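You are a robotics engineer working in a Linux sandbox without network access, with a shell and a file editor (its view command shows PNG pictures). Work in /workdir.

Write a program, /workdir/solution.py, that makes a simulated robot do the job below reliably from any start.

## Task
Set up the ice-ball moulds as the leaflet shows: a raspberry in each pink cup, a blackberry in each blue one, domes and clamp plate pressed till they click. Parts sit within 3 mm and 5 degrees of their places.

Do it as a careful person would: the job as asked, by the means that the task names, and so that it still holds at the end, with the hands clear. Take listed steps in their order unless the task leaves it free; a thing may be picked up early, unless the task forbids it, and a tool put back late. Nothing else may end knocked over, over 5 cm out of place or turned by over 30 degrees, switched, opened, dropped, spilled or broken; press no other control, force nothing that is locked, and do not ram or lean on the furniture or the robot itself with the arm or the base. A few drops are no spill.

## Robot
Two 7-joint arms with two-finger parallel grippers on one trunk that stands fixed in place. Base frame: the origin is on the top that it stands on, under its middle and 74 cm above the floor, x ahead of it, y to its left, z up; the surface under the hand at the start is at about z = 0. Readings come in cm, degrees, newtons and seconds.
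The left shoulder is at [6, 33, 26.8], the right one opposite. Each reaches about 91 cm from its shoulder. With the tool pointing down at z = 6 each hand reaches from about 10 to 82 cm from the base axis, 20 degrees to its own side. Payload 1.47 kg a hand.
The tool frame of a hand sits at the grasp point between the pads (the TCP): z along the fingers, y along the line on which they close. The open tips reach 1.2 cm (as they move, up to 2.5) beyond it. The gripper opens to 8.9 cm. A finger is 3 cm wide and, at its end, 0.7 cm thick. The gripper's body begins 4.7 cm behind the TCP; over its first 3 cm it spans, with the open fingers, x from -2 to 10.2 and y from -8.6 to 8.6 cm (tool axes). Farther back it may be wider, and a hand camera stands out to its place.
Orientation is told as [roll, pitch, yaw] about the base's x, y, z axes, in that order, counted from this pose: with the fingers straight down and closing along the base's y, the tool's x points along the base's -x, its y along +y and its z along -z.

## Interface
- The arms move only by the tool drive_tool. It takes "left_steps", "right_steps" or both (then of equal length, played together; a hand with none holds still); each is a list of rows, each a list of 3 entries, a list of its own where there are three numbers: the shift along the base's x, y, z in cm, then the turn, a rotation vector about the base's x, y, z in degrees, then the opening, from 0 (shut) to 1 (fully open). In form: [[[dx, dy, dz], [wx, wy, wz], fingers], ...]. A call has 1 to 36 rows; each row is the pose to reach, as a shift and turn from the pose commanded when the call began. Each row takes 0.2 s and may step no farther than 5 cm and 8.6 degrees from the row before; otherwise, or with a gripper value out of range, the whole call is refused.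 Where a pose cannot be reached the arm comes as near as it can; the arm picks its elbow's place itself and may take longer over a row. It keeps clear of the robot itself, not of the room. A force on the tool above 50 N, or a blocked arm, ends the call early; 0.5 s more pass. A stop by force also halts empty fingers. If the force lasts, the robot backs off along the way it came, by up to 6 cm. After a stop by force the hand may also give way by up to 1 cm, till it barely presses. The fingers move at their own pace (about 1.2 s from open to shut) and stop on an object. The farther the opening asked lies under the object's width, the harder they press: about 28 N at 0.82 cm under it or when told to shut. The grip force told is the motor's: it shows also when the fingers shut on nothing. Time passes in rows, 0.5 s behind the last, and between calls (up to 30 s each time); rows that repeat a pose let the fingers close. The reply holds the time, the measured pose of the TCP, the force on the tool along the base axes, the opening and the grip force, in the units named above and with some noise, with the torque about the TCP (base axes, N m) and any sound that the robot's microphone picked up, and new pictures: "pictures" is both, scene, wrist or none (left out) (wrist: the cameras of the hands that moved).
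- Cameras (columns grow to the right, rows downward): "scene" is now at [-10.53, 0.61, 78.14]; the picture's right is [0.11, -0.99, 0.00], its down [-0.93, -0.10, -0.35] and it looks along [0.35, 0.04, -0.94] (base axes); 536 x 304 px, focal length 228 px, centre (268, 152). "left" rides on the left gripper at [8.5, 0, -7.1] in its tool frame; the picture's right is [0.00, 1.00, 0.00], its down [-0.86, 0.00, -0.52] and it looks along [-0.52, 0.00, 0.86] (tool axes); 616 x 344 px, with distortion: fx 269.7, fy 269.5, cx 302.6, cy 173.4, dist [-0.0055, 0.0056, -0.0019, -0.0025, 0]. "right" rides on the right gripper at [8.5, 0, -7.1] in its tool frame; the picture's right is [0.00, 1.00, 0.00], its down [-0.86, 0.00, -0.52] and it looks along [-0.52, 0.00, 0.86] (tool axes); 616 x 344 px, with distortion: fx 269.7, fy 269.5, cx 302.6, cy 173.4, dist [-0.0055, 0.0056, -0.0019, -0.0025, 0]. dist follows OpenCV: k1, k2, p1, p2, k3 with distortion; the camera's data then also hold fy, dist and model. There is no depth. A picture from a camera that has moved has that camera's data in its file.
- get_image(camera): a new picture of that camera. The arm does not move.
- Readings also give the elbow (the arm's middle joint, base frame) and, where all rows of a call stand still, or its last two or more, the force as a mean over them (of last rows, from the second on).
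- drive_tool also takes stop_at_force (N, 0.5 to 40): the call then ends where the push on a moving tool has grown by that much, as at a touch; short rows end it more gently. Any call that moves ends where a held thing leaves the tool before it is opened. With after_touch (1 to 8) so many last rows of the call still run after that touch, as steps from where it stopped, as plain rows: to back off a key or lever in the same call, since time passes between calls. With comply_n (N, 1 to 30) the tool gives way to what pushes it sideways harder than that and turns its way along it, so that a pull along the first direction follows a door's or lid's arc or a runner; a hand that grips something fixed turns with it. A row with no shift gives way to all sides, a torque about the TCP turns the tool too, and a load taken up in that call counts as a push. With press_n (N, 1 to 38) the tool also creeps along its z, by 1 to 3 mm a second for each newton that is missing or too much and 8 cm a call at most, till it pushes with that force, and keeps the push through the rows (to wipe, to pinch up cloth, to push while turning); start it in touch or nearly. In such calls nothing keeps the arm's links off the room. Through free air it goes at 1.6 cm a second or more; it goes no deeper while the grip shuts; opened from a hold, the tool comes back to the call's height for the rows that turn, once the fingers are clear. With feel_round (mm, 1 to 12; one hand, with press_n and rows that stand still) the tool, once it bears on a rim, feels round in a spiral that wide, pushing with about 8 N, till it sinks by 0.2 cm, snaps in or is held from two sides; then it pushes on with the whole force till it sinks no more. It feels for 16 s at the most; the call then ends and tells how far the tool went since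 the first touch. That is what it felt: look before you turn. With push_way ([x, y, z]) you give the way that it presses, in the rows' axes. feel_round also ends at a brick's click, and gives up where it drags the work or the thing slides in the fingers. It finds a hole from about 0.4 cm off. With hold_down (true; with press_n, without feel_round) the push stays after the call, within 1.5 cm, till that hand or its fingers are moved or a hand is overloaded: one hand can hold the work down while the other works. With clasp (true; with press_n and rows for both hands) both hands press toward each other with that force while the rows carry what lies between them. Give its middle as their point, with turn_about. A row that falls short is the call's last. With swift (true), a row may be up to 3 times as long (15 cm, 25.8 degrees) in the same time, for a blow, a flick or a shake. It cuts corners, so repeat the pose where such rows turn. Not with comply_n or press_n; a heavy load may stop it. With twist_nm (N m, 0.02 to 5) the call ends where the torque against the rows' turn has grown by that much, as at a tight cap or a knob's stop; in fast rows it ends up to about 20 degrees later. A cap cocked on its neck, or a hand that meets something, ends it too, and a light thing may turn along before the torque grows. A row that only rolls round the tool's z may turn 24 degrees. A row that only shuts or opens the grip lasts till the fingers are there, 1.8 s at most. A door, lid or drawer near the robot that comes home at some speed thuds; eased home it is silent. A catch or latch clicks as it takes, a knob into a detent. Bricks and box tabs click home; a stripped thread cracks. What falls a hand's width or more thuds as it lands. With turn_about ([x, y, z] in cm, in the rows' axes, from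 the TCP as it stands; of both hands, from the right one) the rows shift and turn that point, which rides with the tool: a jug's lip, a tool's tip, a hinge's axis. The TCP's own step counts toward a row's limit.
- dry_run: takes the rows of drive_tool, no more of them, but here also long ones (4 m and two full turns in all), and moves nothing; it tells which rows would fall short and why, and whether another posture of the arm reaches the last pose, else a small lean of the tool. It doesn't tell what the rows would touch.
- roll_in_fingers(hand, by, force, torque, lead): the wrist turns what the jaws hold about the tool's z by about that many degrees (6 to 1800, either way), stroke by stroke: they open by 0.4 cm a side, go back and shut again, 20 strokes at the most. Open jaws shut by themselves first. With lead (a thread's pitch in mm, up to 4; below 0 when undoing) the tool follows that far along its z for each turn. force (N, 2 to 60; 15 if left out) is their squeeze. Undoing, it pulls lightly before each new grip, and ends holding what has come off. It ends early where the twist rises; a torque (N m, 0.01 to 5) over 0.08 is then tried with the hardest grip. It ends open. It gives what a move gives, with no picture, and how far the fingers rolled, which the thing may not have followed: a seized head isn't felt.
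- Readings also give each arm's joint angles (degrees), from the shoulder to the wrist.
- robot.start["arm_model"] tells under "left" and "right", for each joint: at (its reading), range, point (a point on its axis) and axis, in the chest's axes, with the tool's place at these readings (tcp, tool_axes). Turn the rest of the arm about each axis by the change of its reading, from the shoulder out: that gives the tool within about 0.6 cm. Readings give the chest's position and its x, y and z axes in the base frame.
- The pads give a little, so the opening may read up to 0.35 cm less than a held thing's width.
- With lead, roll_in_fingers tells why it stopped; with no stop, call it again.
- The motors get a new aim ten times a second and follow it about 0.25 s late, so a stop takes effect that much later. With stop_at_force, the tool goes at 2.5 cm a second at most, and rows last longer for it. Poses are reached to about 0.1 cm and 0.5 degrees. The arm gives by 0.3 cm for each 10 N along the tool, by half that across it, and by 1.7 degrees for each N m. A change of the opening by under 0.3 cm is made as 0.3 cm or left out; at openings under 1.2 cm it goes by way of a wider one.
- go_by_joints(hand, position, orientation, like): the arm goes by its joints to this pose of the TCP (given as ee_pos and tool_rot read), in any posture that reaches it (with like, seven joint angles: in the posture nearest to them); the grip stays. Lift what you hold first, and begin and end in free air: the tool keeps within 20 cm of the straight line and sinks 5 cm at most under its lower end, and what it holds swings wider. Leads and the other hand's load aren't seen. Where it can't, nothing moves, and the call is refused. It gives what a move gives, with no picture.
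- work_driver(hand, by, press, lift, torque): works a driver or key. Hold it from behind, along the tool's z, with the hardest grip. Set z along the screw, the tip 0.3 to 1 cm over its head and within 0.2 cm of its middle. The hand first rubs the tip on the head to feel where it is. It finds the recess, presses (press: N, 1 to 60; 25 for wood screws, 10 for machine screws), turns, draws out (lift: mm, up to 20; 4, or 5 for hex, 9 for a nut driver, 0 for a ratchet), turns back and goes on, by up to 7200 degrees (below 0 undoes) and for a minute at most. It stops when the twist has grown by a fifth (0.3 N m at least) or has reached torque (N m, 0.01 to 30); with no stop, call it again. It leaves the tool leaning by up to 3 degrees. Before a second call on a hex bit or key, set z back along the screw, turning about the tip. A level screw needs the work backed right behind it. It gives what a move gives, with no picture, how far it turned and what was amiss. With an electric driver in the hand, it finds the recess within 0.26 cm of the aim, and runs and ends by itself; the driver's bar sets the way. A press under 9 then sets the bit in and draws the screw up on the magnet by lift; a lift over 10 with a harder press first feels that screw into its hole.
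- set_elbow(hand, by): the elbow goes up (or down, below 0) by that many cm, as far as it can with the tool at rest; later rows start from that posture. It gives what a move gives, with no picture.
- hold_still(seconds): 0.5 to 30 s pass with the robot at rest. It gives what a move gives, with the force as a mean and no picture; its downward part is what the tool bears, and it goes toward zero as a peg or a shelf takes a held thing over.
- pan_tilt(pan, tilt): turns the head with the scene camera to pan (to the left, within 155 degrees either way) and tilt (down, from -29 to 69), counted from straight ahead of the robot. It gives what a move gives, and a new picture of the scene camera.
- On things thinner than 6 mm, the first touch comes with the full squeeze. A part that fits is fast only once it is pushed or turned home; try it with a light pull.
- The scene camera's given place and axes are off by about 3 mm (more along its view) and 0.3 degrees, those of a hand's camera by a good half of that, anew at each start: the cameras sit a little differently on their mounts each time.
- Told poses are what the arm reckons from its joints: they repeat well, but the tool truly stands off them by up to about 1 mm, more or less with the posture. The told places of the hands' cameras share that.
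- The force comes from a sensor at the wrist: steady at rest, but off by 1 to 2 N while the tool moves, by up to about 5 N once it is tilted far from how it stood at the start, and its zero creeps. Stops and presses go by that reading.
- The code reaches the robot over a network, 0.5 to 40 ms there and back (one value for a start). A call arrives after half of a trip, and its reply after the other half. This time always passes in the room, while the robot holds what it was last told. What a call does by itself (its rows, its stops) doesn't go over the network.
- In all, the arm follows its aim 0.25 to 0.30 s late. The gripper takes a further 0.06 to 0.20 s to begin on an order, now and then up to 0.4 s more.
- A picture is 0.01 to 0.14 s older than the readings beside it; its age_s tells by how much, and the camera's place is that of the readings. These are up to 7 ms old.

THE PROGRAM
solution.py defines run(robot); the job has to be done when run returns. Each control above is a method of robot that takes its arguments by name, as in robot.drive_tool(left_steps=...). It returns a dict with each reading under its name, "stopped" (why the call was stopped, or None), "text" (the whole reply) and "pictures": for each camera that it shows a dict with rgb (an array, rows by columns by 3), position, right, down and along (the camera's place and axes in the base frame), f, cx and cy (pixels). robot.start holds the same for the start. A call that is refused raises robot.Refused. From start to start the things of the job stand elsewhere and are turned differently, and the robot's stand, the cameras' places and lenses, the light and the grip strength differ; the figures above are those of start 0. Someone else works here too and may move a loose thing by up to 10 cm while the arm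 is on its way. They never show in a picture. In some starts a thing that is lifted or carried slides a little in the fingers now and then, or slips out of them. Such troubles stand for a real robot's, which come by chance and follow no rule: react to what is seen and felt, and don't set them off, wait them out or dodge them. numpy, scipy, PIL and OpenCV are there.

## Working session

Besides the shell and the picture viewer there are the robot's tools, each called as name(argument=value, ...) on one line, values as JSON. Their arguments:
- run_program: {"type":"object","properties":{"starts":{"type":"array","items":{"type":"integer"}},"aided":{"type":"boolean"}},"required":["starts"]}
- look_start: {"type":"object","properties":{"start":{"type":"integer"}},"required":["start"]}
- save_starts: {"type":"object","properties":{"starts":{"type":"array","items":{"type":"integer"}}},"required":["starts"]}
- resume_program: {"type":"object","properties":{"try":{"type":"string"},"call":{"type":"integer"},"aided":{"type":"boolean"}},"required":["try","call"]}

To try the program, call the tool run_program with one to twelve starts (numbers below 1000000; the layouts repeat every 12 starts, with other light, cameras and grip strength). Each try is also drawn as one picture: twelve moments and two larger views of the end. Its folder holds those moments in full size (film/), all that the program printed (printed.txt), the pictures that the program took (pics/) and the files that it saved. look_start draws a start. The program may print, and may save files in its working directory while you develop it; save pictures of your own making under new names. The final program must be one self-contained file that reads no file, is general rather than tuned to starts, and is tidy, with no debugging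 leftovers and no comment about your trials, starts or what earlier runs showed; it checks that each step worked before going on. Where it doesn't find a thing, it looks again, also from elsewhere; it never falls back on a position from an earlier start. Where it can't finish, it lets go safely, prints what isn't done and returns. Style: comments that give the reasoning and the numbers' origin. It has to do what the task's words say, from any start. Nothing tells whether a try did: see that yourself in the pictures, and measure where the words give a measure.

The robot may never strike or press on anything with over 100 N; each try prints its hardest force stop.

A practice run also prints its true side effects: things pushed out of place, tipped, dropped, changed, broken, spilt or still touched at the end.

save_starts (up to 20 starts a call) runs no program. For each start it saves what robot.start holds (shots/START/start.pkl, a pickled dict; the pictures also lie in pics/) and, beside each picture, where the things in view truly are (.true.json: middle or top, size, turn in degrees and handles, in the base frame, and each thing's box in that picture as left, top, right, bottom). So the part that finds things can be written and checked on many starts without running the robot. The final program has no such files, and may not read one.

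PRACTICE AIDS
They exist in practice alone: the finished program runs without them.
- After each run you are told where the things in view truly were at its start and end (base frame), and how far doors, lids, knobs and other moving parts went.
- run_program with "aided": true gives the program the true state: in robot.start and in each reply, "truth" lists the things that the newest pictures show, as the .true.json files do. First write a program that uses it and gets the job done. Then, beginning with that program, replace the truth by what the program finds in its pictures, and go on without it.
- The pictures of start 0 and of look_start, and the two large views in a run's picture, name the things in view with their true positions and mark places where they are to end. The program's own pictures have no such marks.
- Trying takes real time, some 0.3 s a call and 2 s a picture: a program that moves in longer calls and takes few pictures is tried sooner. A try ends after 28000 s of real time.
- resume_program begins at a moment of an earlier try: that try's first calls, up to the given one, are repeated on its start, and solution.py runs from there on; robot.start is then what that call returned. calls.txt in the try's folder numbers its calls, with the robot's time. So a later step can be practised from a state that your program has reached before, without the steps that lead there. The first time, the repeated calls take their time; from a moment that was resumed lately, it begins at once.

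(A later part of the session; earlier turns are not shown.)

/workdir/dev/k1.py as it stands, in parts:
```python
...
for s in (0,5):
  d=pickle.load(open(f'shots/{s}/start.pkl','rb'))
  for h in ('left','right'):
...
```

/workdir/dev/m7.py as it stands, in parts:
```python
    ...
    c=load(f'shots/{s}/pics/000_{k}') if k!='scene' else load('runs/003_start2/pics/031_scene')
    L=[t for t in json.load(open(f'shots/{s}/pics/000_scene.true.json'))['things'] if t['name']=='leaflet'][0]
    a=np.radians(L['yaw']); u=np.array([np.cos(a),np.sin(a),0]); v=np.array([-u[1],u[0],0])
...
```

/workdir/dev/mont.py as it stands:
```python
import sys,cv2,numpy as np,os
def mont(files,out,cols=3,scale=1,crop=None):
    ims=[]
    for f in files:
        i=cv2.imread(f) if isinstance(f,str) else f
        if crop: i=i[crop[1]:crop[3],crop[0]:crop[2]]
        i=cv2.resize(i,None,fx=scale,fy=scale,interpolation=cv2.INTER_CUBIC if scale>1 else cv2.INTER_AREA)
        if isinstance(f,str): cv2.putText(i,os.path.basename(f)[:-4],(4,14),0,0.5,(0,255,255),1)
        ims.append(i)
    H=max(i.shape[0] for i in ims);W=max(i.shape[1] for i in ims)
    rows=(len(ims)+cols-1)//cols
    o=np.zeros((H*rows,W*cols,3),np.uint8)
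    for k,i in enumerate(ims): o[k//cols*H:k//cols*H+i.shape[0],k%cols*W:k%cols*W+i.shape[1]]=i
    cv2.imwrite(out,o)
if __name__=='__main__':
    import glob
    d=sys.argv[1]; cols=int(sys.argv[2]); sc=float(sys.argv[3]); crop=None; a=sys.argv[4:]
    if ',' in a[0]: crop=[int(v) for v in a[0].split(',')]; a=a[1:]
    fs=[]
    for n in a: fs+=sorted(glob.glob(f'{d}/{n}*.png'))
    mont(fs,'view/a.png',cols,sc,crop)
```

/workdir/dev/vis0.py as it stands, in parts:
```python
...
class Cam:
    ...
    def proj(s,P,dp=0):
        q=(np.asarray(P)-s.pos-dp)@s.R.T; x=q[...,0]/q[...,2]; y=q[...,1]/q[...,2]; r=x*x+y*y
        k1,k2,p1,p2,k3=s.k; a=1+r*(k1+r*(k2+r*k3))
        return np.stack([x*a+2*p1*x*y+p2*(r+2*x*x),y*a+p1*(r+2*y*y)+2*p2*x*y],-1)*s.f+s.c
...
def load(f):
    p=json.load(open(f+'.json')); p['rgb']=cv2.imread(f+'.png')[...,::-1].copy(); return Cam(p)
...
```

View /workdir/view/a.png

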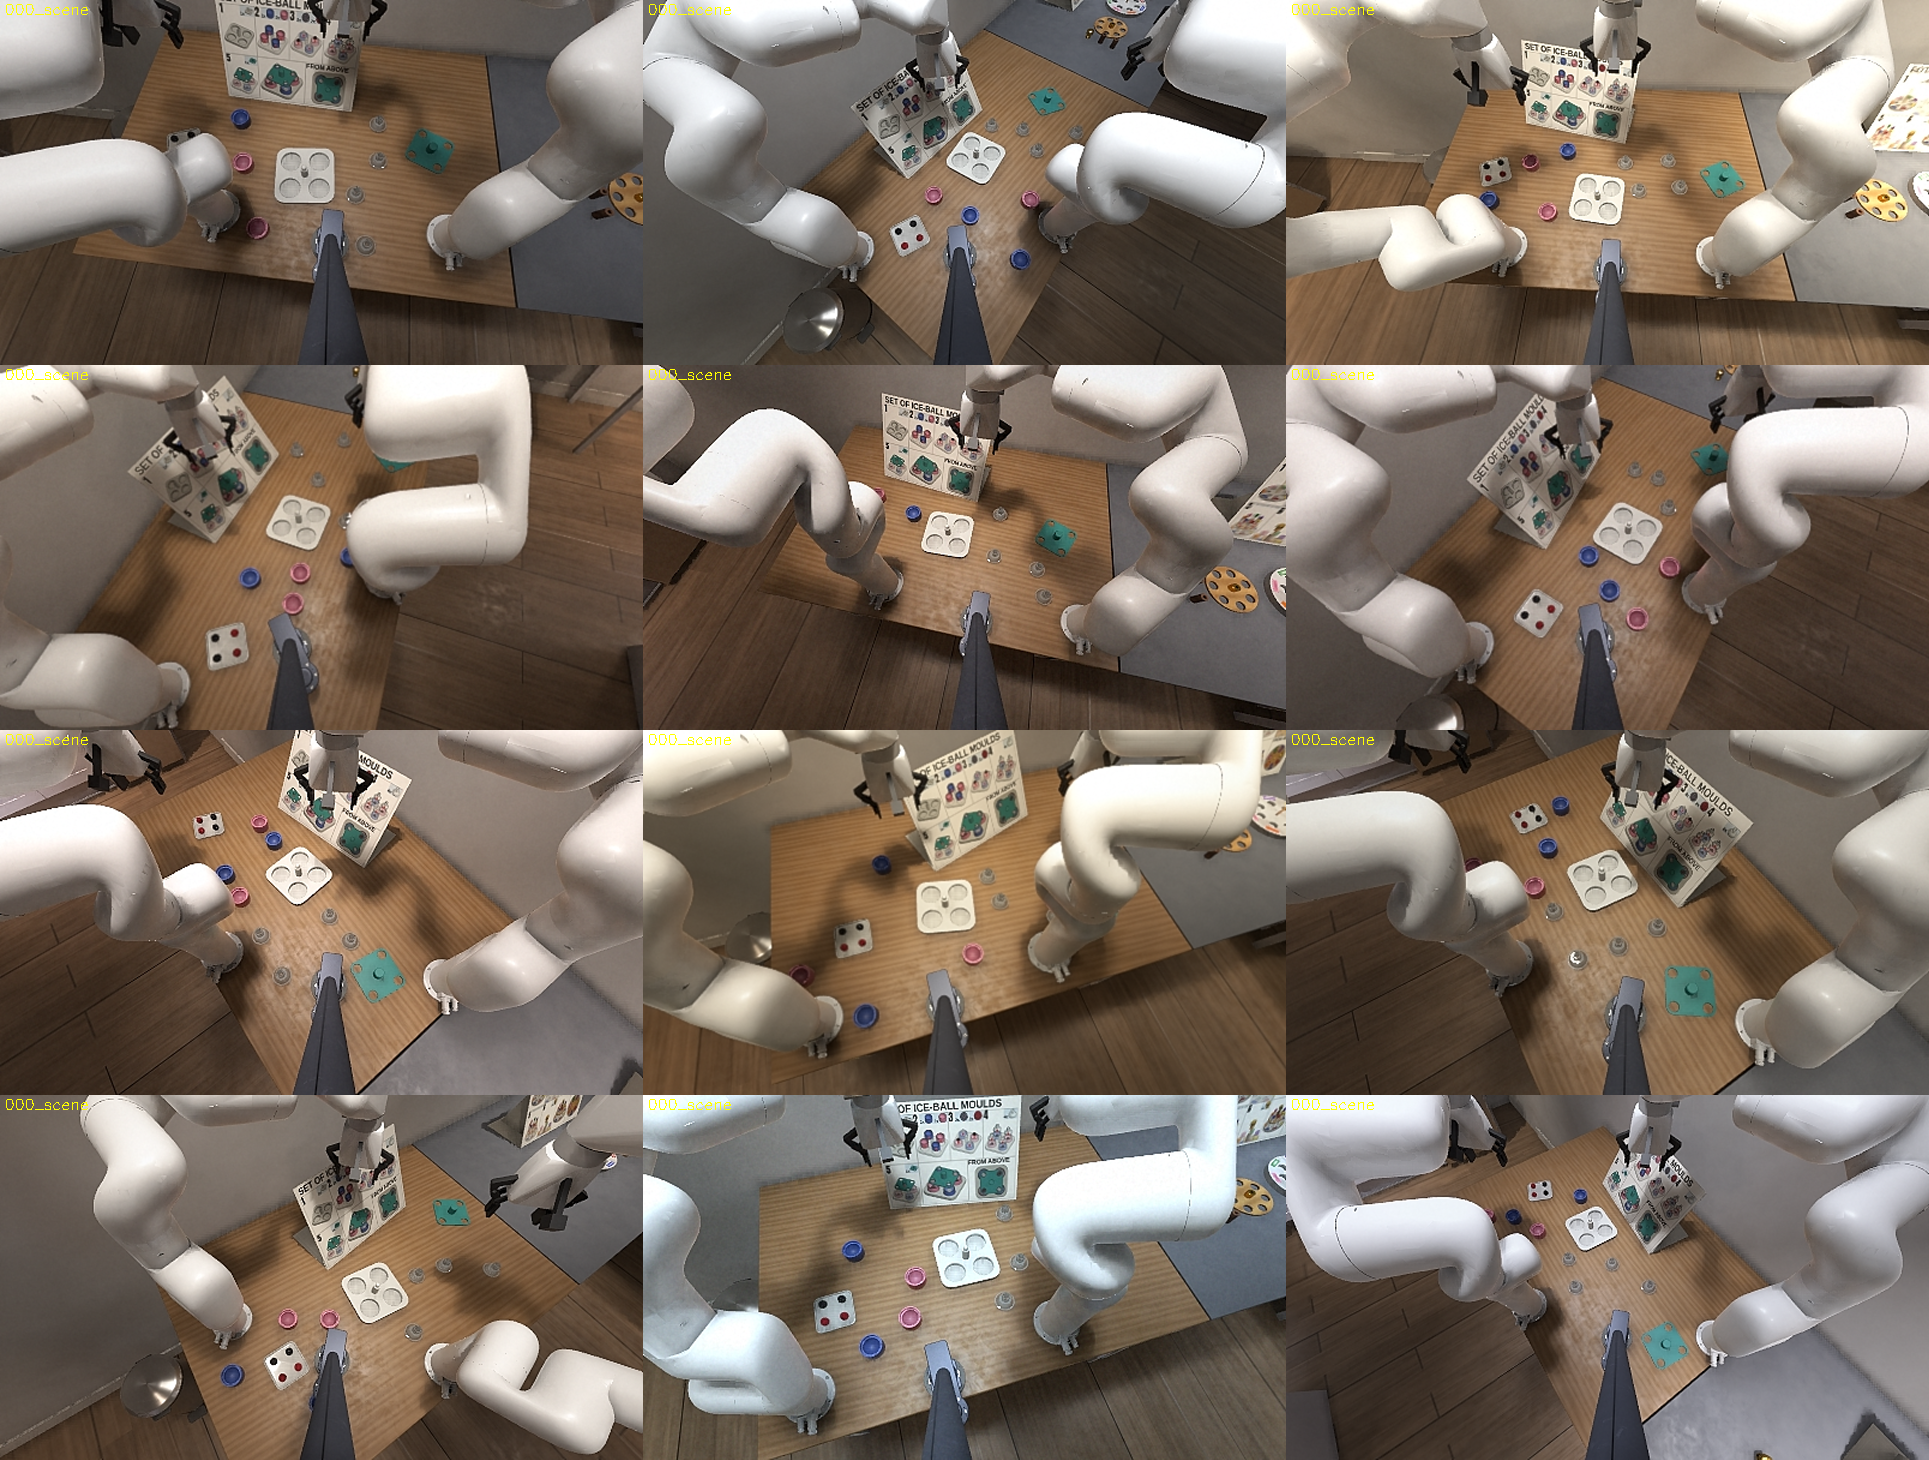

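```bash
cd /workdir && ls runs/006_start2/pics/*.png | xargs -n1 basename | tr '\n' ' '; echo; ls runs/007_start2/pics/*.png | xargs -n1 basename | tr '\n' ' '; python3 - <<'E'
import pickle,glob,sys
sys.path.insert(0,'dev')
st=pickle.load(open('shots/2/start.pkl','rb'))
print(st['arm_model']['left']['range'],st['arm_model']['right']['range'])
from mont import mont
fs=sorted(glob.glob('runs/006_start2/pics/*.png'))
mont(fs[3:15],'view/a.png',3,1)
E
```

```text
000_left.png 000_right.png 000_scene.png 003_left.png 005_left.png 007_left.png 008_left.png 010_left.png 013_left.png 019_left.png 022_left.png 024_left.png 031_left.png 033_left.png 036_left.png 039_left.png 053_left.png 056_left.png 057_left.png 061_left.png 064_left.png 070_left.png 073_left.png 074_left.png 078_left.png 080_left.png 086_left.png 089_left.png 090_left.png 094_left.png 101_right.png 102_right.png 103_right.png 105_right.png 106_right.png 107_right.png 108_right.png 111_right.png 117_right.png 118_right.png 119_right.png 121_right.png 122_right.png 123_right.png 124_right.png 127_right.png 132_right.png 133_right.png 135_right.png 136_right.png 137_right.png 138_right.png 140_right.png 142_right.png 146_right.png 148_right.png 149_right.png 150_right.png 151_right.png 153_right.png 154_right.png 155_right.png 157_right.png 
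102_right.png 103_right.png 106_right.png 107_right.png 108_right.png 110_right.png 111_right.png 112_right.png 113_right.png 114_right.png 116_right.png 117_right.png 118_right.png 121_right.png 127_right.png 128_right.png 130_right.png 132_right.png 133_right.png 134_right.png 135_right.png 137_right.png 138_right.png 139_right.png 140_right.png 141_right.png 144_right.png 149_right.png 150_right.png 152_right.png 154_right.png 155_right.png 156_right.png 157_right.png 159_right.png 160_right.png 161_right.png 162_right.png 163_right.png 165_right.png [[-175.0, 175.0], [-116.0, 118.0], [-175.0, 175.0], [-3.0, 181.0], [-175.0, 175.0], [-95.0, 178.0], [-175.0, 175.0]] [[-175.0, 175.0], [-116.0, 118.0], [-175.0, 175.0], [-3.0, 181.0], [-175.0, 175.0], [-95.0, 178.0], [-175.0, 175.0]]
```

View /workdir/view/a.png

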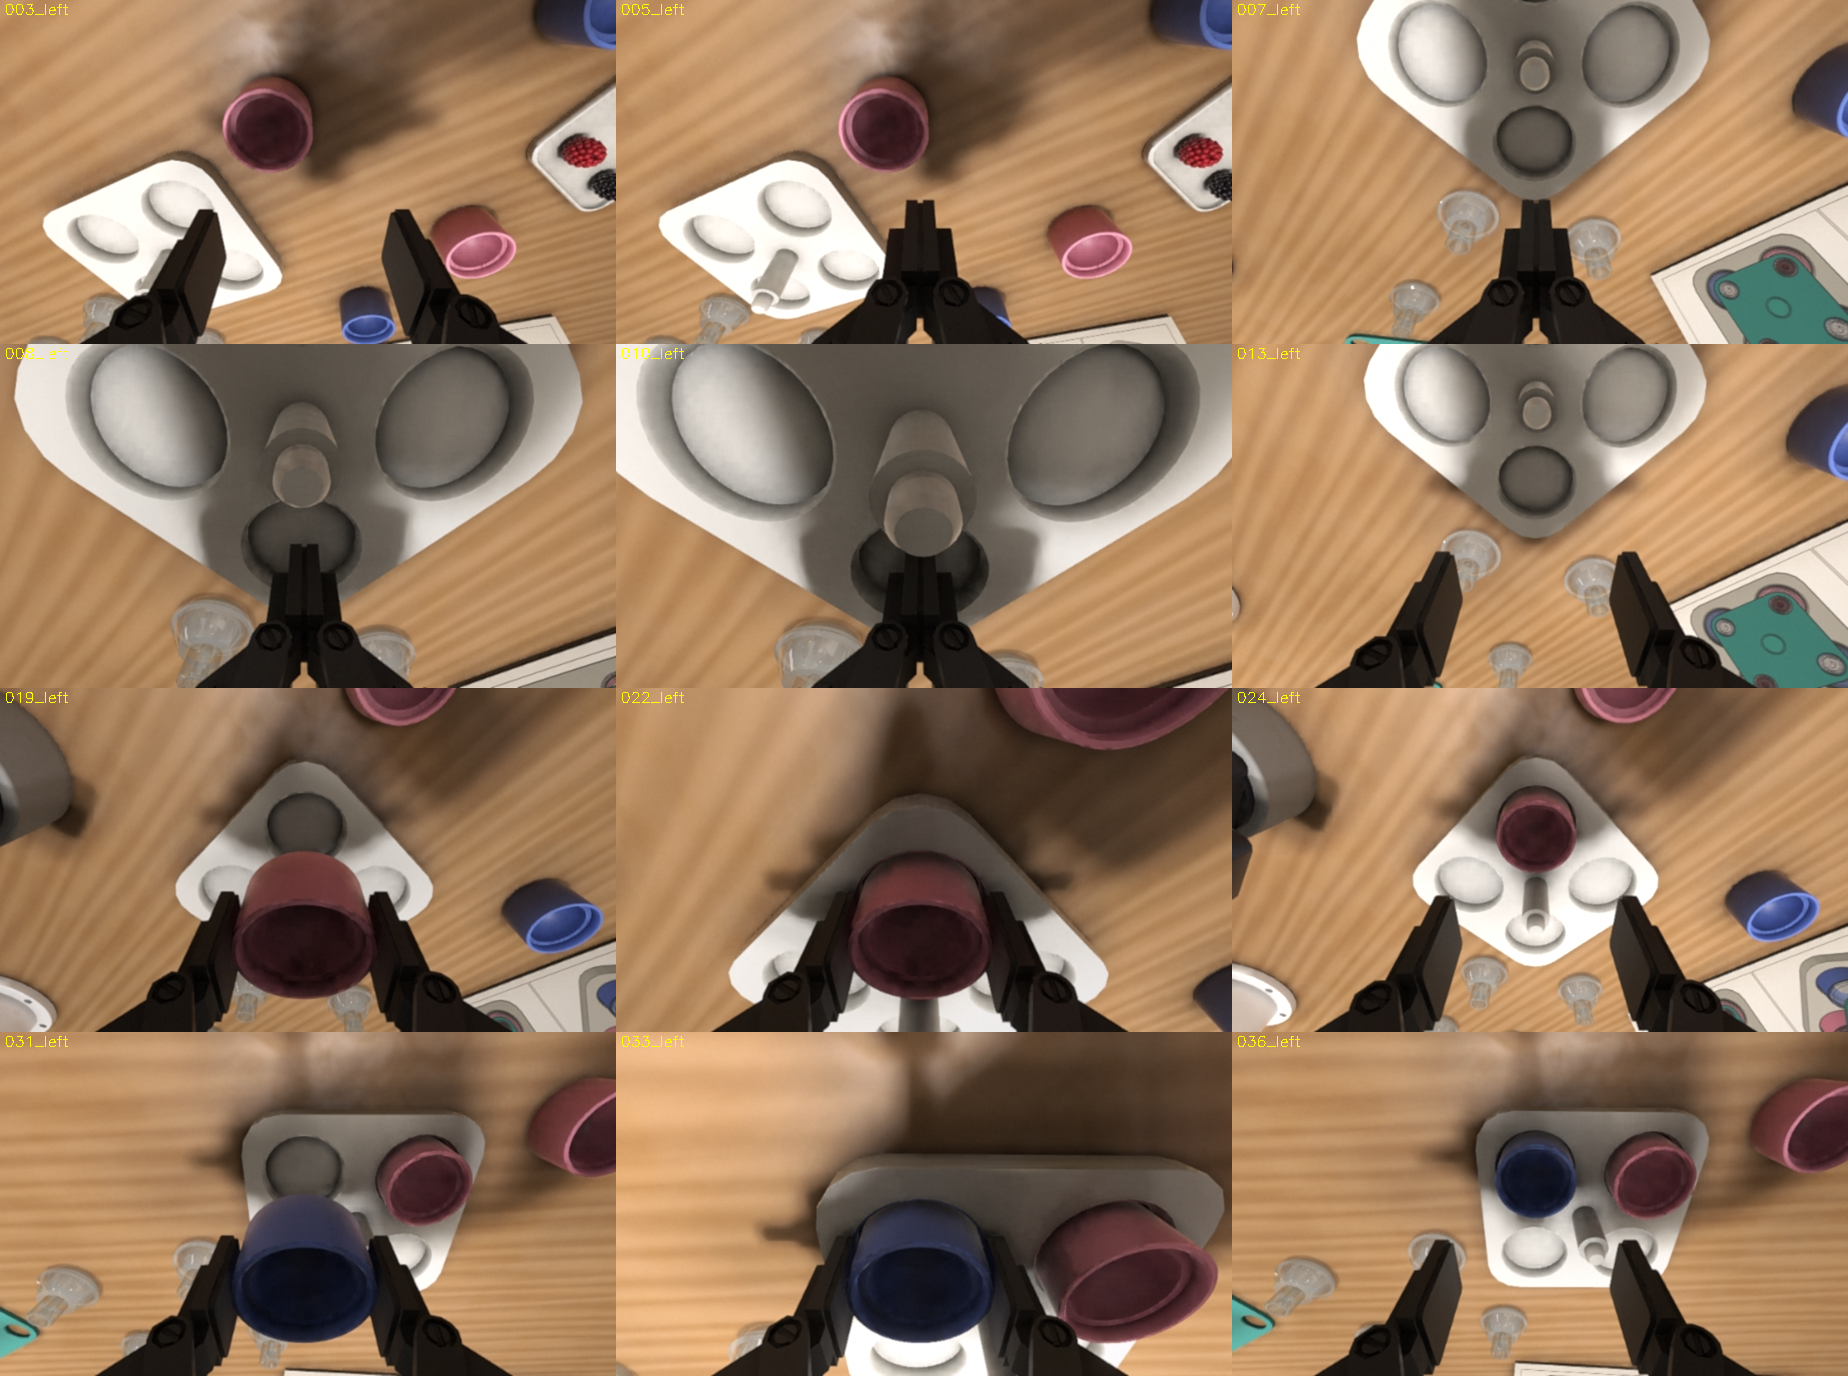

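```bash
cd /workdir && python3 - <<'E'
import sys
sys.path.insert(0,'dev')
from mont import mont
a='runs/006_start2/pics/%s.png'; b='runs/007_start2/pics/%s.png'
mont([a%x for x in ['053_left','056_left','057_left','061_left','064_left','094_left','101_right','103_right','105_right','106_right']]+[b%x for x in ['110_right','116_right','152_right','155_right','156_right','157_right','160_right','165_right']],'view/a.png',3,1)
E
```

```text
(no output)
```

View /workdir/view/a.png

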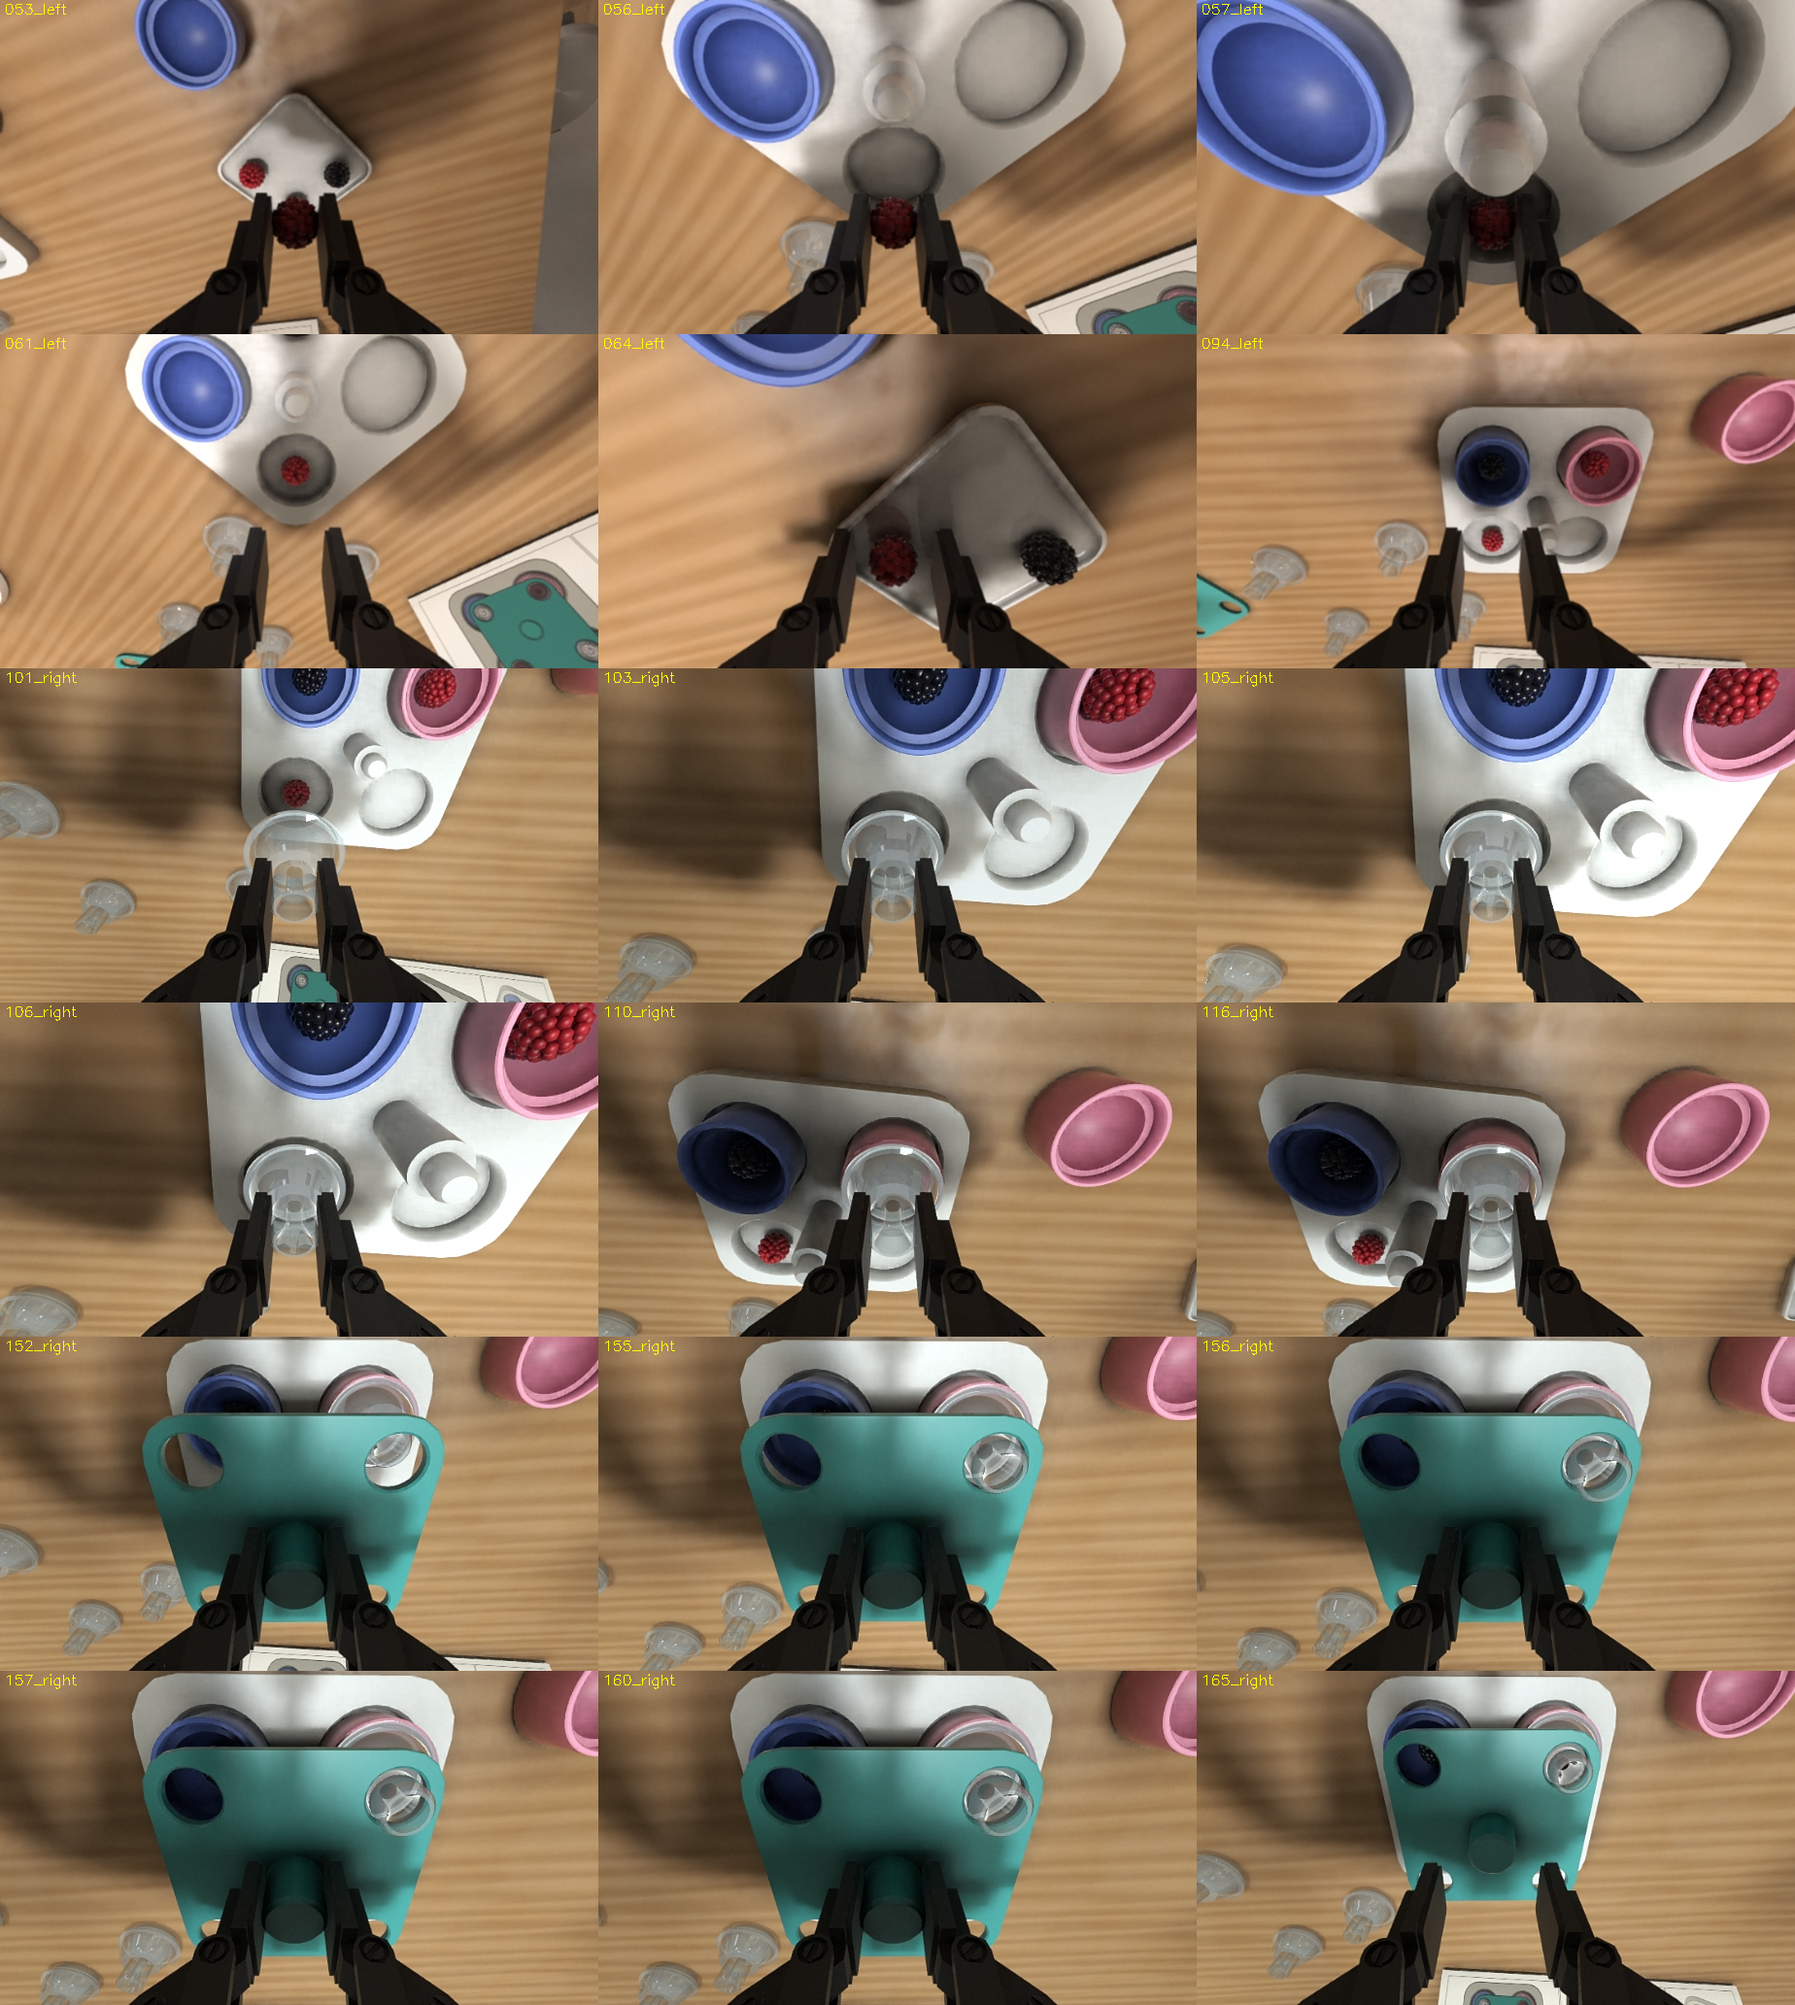

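```bash
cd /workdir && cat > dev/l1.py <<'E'
import sys; sys.path.insert(0,'dev')
from vis0 import *
from mont import mont
D=[]
for s in range(12):
    L=[t for t in json.load(open(f'shots/{s}/pics/000_scene.true.json'))['things'] if t['name']=='leaflet' and abs(t['size'][0]-42)<1]
    L=min(L,key=lambda t:np.hypot(*t['centre'][:2]))
    st=pickle.load(open(f'shots/{s}/start.pkl','rb'))
    D.append((Cam(st['pictures']['scene']),L))
def face(c,L,slope,v0,res=.2):
    a=np.radians(L['yaw']); u=np.array([np.cos(a),np.sin(a),0]); v=np.array([-u[1],u[0],0]); w=v*np.cos(np.radians(slope))+np.array([0,0,np.sin(np.radians(slope))])
    S,U=np.meshgrid(np.arange(32,-3,-res),np.arange(-24,24,res),indexing='ij')
    P=np.r_[L['centre'][:2],0]+v0*v+U[...,None]*u+S[...,None]*w
    uv=c.proj(P).astype(np.float32); return cv2.remap(c.rgb,uv[...,0],uv[...,1],cv2.INTER_CUBIC)
for sl in range(56,80,2):
    row=[]
    for v0 in (-10.2,-9.65,-9.1):
        I=np.array([face(c,L,sl,v0) for c,L in D]).astype(float)+8
        T=np.clip(np.log(I[...,1]/I[...,0])-np.median(np.log(I[...,1]/I[...,0]),axis=(1,2),keepdims=True),0,.5)[:,85:]
        row.append((T.mean(0)**2).sum()/(T**2).mean(0).sum())
    print(sl,np.round(row,3))
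sl=float(sys.argv[1])
I=np.array([face(c,L,sl,-9.65,.05) for c,L in D]); m=np.median(I,0).astype(np.uint8)[...,::-1].copy()
for u in range(-20,21,5): cv2.line(m,(int((u+24)/.05),0),(int((u+24)/.05),700),(0,0,255),1); cv2.putText(m,str(u),(int((u+24)/.05),690),0,.5,(0,255,255))
for s in range(0,31,5): cv2.line(m,(0,int((32-s)/.05)),(960,int((32-s)/.05)),(0,0,255),1); cv2.putText(m,str(s),(0,int((32-s)/.05)),0,.5,(0,255,255))
cv2.imwrite('view/a.png',m)
E
python3 dev/l1.py 68
```

```text
56 [0.87  0.856 0.832]
58 [0.875 0.866 0.847]
60 [0.874 0.873 0.859]
62 [0.865 0.875 0.868]
64 [0.849 0.87  0.873]
66 [0.827 0.858 0.872]
68 [0.801 0.839 0.864]
70 [0.77  0.814 0.849]
72 [0.738 0.786 0.828]
74 [0.704 0.755 0.802]
76 [0.668 0.721 0.772]
78 [0.634 0.685 0.739]
```

View /workdir/view/a.png

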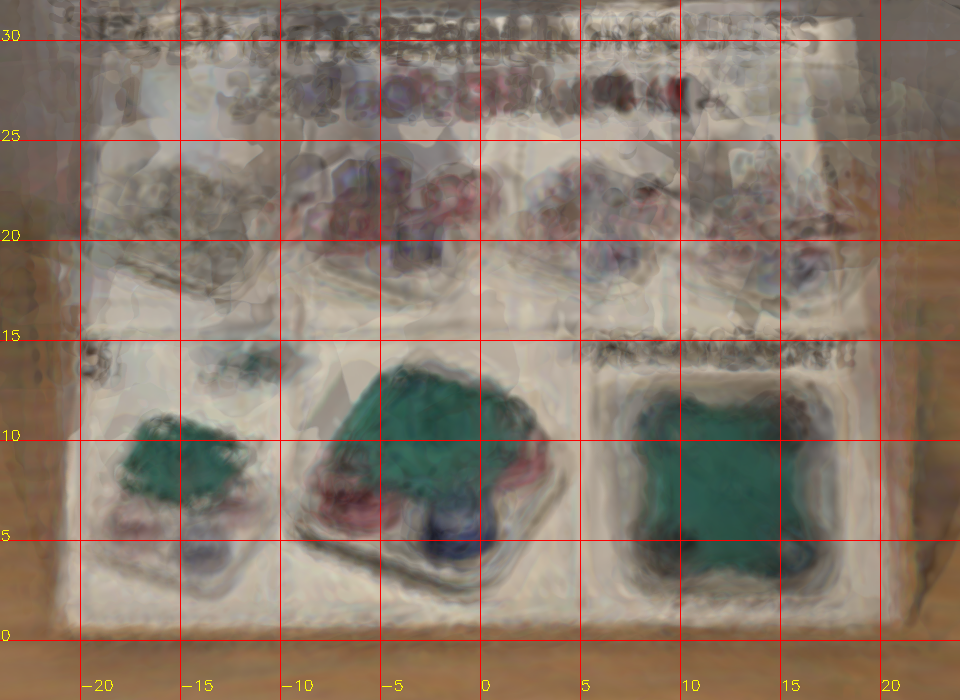

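```bash
cd /workdir && python3 dev/l1.py 62 >/dev/null
```

```text
(no output)
```

View /workdir/view/a.png

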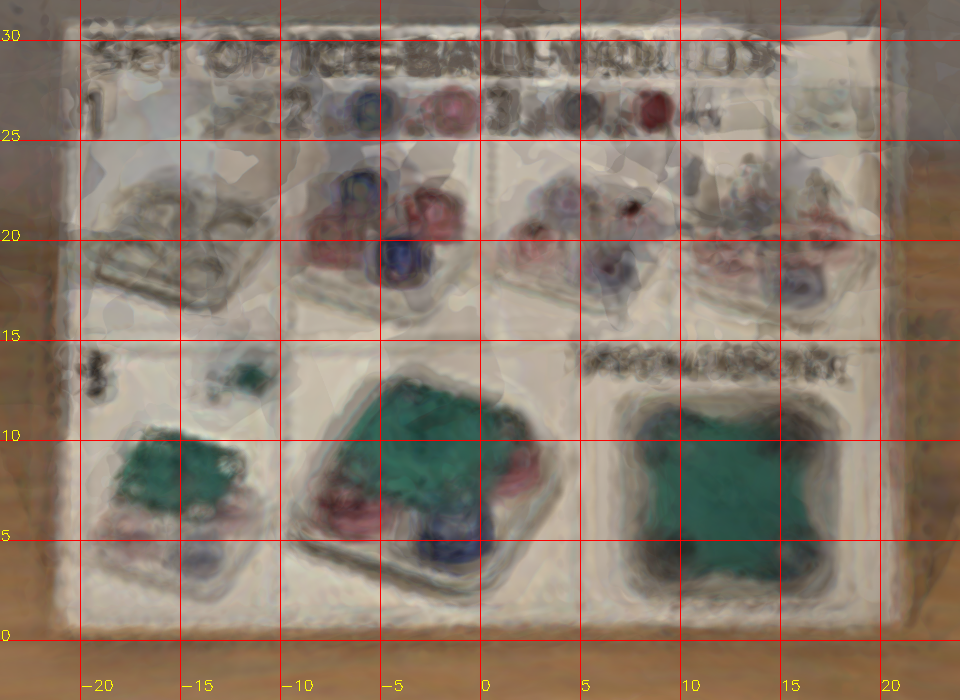

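save_starts(starts=[12,13,14,15,16,17,18,19,20,21,22,23,24,25,26,27,28,29,30,31])

```text
shots/12: start.pkl, pics/000_scene.true.json, pics/000_right.true.json, pics/000_left.true.json
shots/13: start.pkl, pics/000_scene.true.json, pics/000_right.true.json, pics/000_left.true.json
shots/14: start.pkl, pics/000_scene.true.json, pics/000_right.true.json, pics/000_left.true.json
shots/15: start.pkl, pics/000_scene.true.json, pics/000_right.true.json, pics/000_left.true.json
shots/16: start.pkl, pics/000_scene.true.json, pics/000_right.true.json, pics/000_left.true.json
shots/17: start.pkl, pics/000_scene.true.json, pics/000_right.true.json, pics/000_left.true.json
shots/18: start.pkl, pics/000_scene.true.json, pics/000_right.true.json, pics/000_left.true.json
shots/19: start.pkl, pics/000_scene.true.json, pics/000_right.true.json, pics/000_left.true.json
shots/20: start.pkl, pics/000_scene.true.json, pics/000_right.true.json, pics/000_left.true.json
shots/21: start.pkl, pics/000_scene.true.json, pics/000_right.true.json, pics/000_left.true.json
shots/22: start.pkl, pics/000_scene.true.json, pics/000_right.true.json, pics/000_left.true.json
shots/23: start.pkl, pics/000_scene.true.json, pics/000_right.true.json, pics/000_left.true.json
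shots/24: start.pkl, pics/000_scene.true.json, pics/000_right.true.json, pics/000_left.true.json
shots/25: start.pkl, pics/000_scene.true.json, pics/000_right.true.json, pics/000_left.true.json
shots/26: start.pkl, pics/000_scene.true.json, pics/000_right.true.json, pics/000_left.true.json
shots/27: start.pkl, pics/000_scene.true.json, pics/000_right.true.json, pics/000_left.true.json
shots/28: start.pkl, pics/000_scene.true.json, pics/000_right.true.json, pics/000_left.true.json
shots/29: start.pkl, pics/000_scene.true.json, pics/000_right.true.json, pics/000_left.true.json
shots/30: start.pkl, pics/000_scene.true.json, pics/000_right.true.json, pics/000_left.true.json
shots/31: start.pkl, pics/000_scene.true.json, pics/000_right.true.json, pics/000_left.true.json
```

```bash
cd /workdir && cat > dev/c1.py <<'E'
import sys; sys.path.insert(0,'dev')
from vis0 import *
import os
Z={'blue mould cup':3.2,'pink mould cup':3.2,'frosted dome':1.5,'large blackberry':1.8,'large raspberry':1.8,'teal clamp plate':2,'white mould tray':1.4,'square berry dish':.4}
col={'blue mould cup':(255,0,0),'pink mould cup':(255,0,255),'frosted dome':(255,255,0),'large blackberry':(80,80,80),'large raspberry':(0,0,255),'teal clamp plate':(0,160,0),'white mould tray':(255,255,255),'square berry dish':(0,255,255)}
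im=np.zeros((900,1500,3),np.uint8); W=[]
for s in range(32):
    st=pickle.load(open(f'shots/{s}/start.pkl','rb'))
    for cn in ['scene','left','right']:
        c=Cam(st['pictures'][cn]); I=np.log(cv2.GaussianBlur(c.rgb.astype(np.float32),(0,0),.8)+6)
        a=I[...,0]-I[...,1]; b=I[...,2]-I[...,1]
        m=(a>.12)&(a<.6)&(b<-.2)&(b>-.9)
        if cn=='scene':
            X,Y=np.meshgrid(np.arange(8,40),np.arange(-22,22)); uv=np.int32(c.proj(np.stack([X,Y,0*X],-1))); k=np.zeros_like(m); k[uv[...,1].clip(0,303),uv[...,0].clip(0,535)]=1; m&=k
        if m.mean()<.002: continue
        a0,b0,l0=np.median(a[m]),np.median(b[m]),np.median(I[...,1][m]); W.append((a0,b0,l0))
        for t in json.load(open(f'shots/{s}/pics/000_{cn}.true.json'))['things']:
            if t['name'] in Z:
                P=np.r_[t['centre'][:2],Z[t['name']]]
                if 'tray' in t['name']: P=P+5*np.array([np.cos(np.radians(t['yaw'])),np.sin(np.radians(t['yaw'])),0])
                u,v=np.int32(c.proj(P)+.5)
                if 0<=u<a.shape[1] and 0<=v<a.shape[0]:
                    cv2.circle(im,(int(500+(a[v,u]-a0)*300),int(700-(b[v,u]-b0)*400)),2,col[t['name']],-1)
                    cv2.circle(im,(int(1300+(I[v,u,1]-l0)*150),int(700-(b[v,u]-b0)*400)),2,col[t['name']],-1)
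for x in np.arange(-1.5,1.6,.5): cv2.line(im,(int(500+x*300),0),(int(500+x*300),900),(60,60,60)); cv2.putText(im,str(x),(int(500+x*300),890),0,.5,(0,255,255))
for x in np.arange(-2,1.1,.5): cv2.line(im,(int(1300+x*150),0),(int(1300+x*150),900),(60,60,60)); cv2.putText(im,str(x),(int(1300+x*150),890),0,.5,(0,255,255))
for y in np.arange(-.25,1.8,.25): cv2.line(im,(0,int(700-y*400)),(1500,int(700-y*400)),(60,60,60)); cv2.putText(im,str(y),(0,int(700-y*400)),0,.5,(0,255,255))
cv2.imwrite('view/a.png',im); print(np.percentile(W,[0,5,50,95,100],axis=0).round(2))
E
sleep 1; python3 dev/c1.py
```

```text
[[ 0.14 -0.43  4.42]
 [ 0.21 -0.41  4.51]
 [ 0.26 -0.33  4.75]
 [ 0.31 -0.26  4.96]
 [ 0.34 -0.23  5.03]]
```

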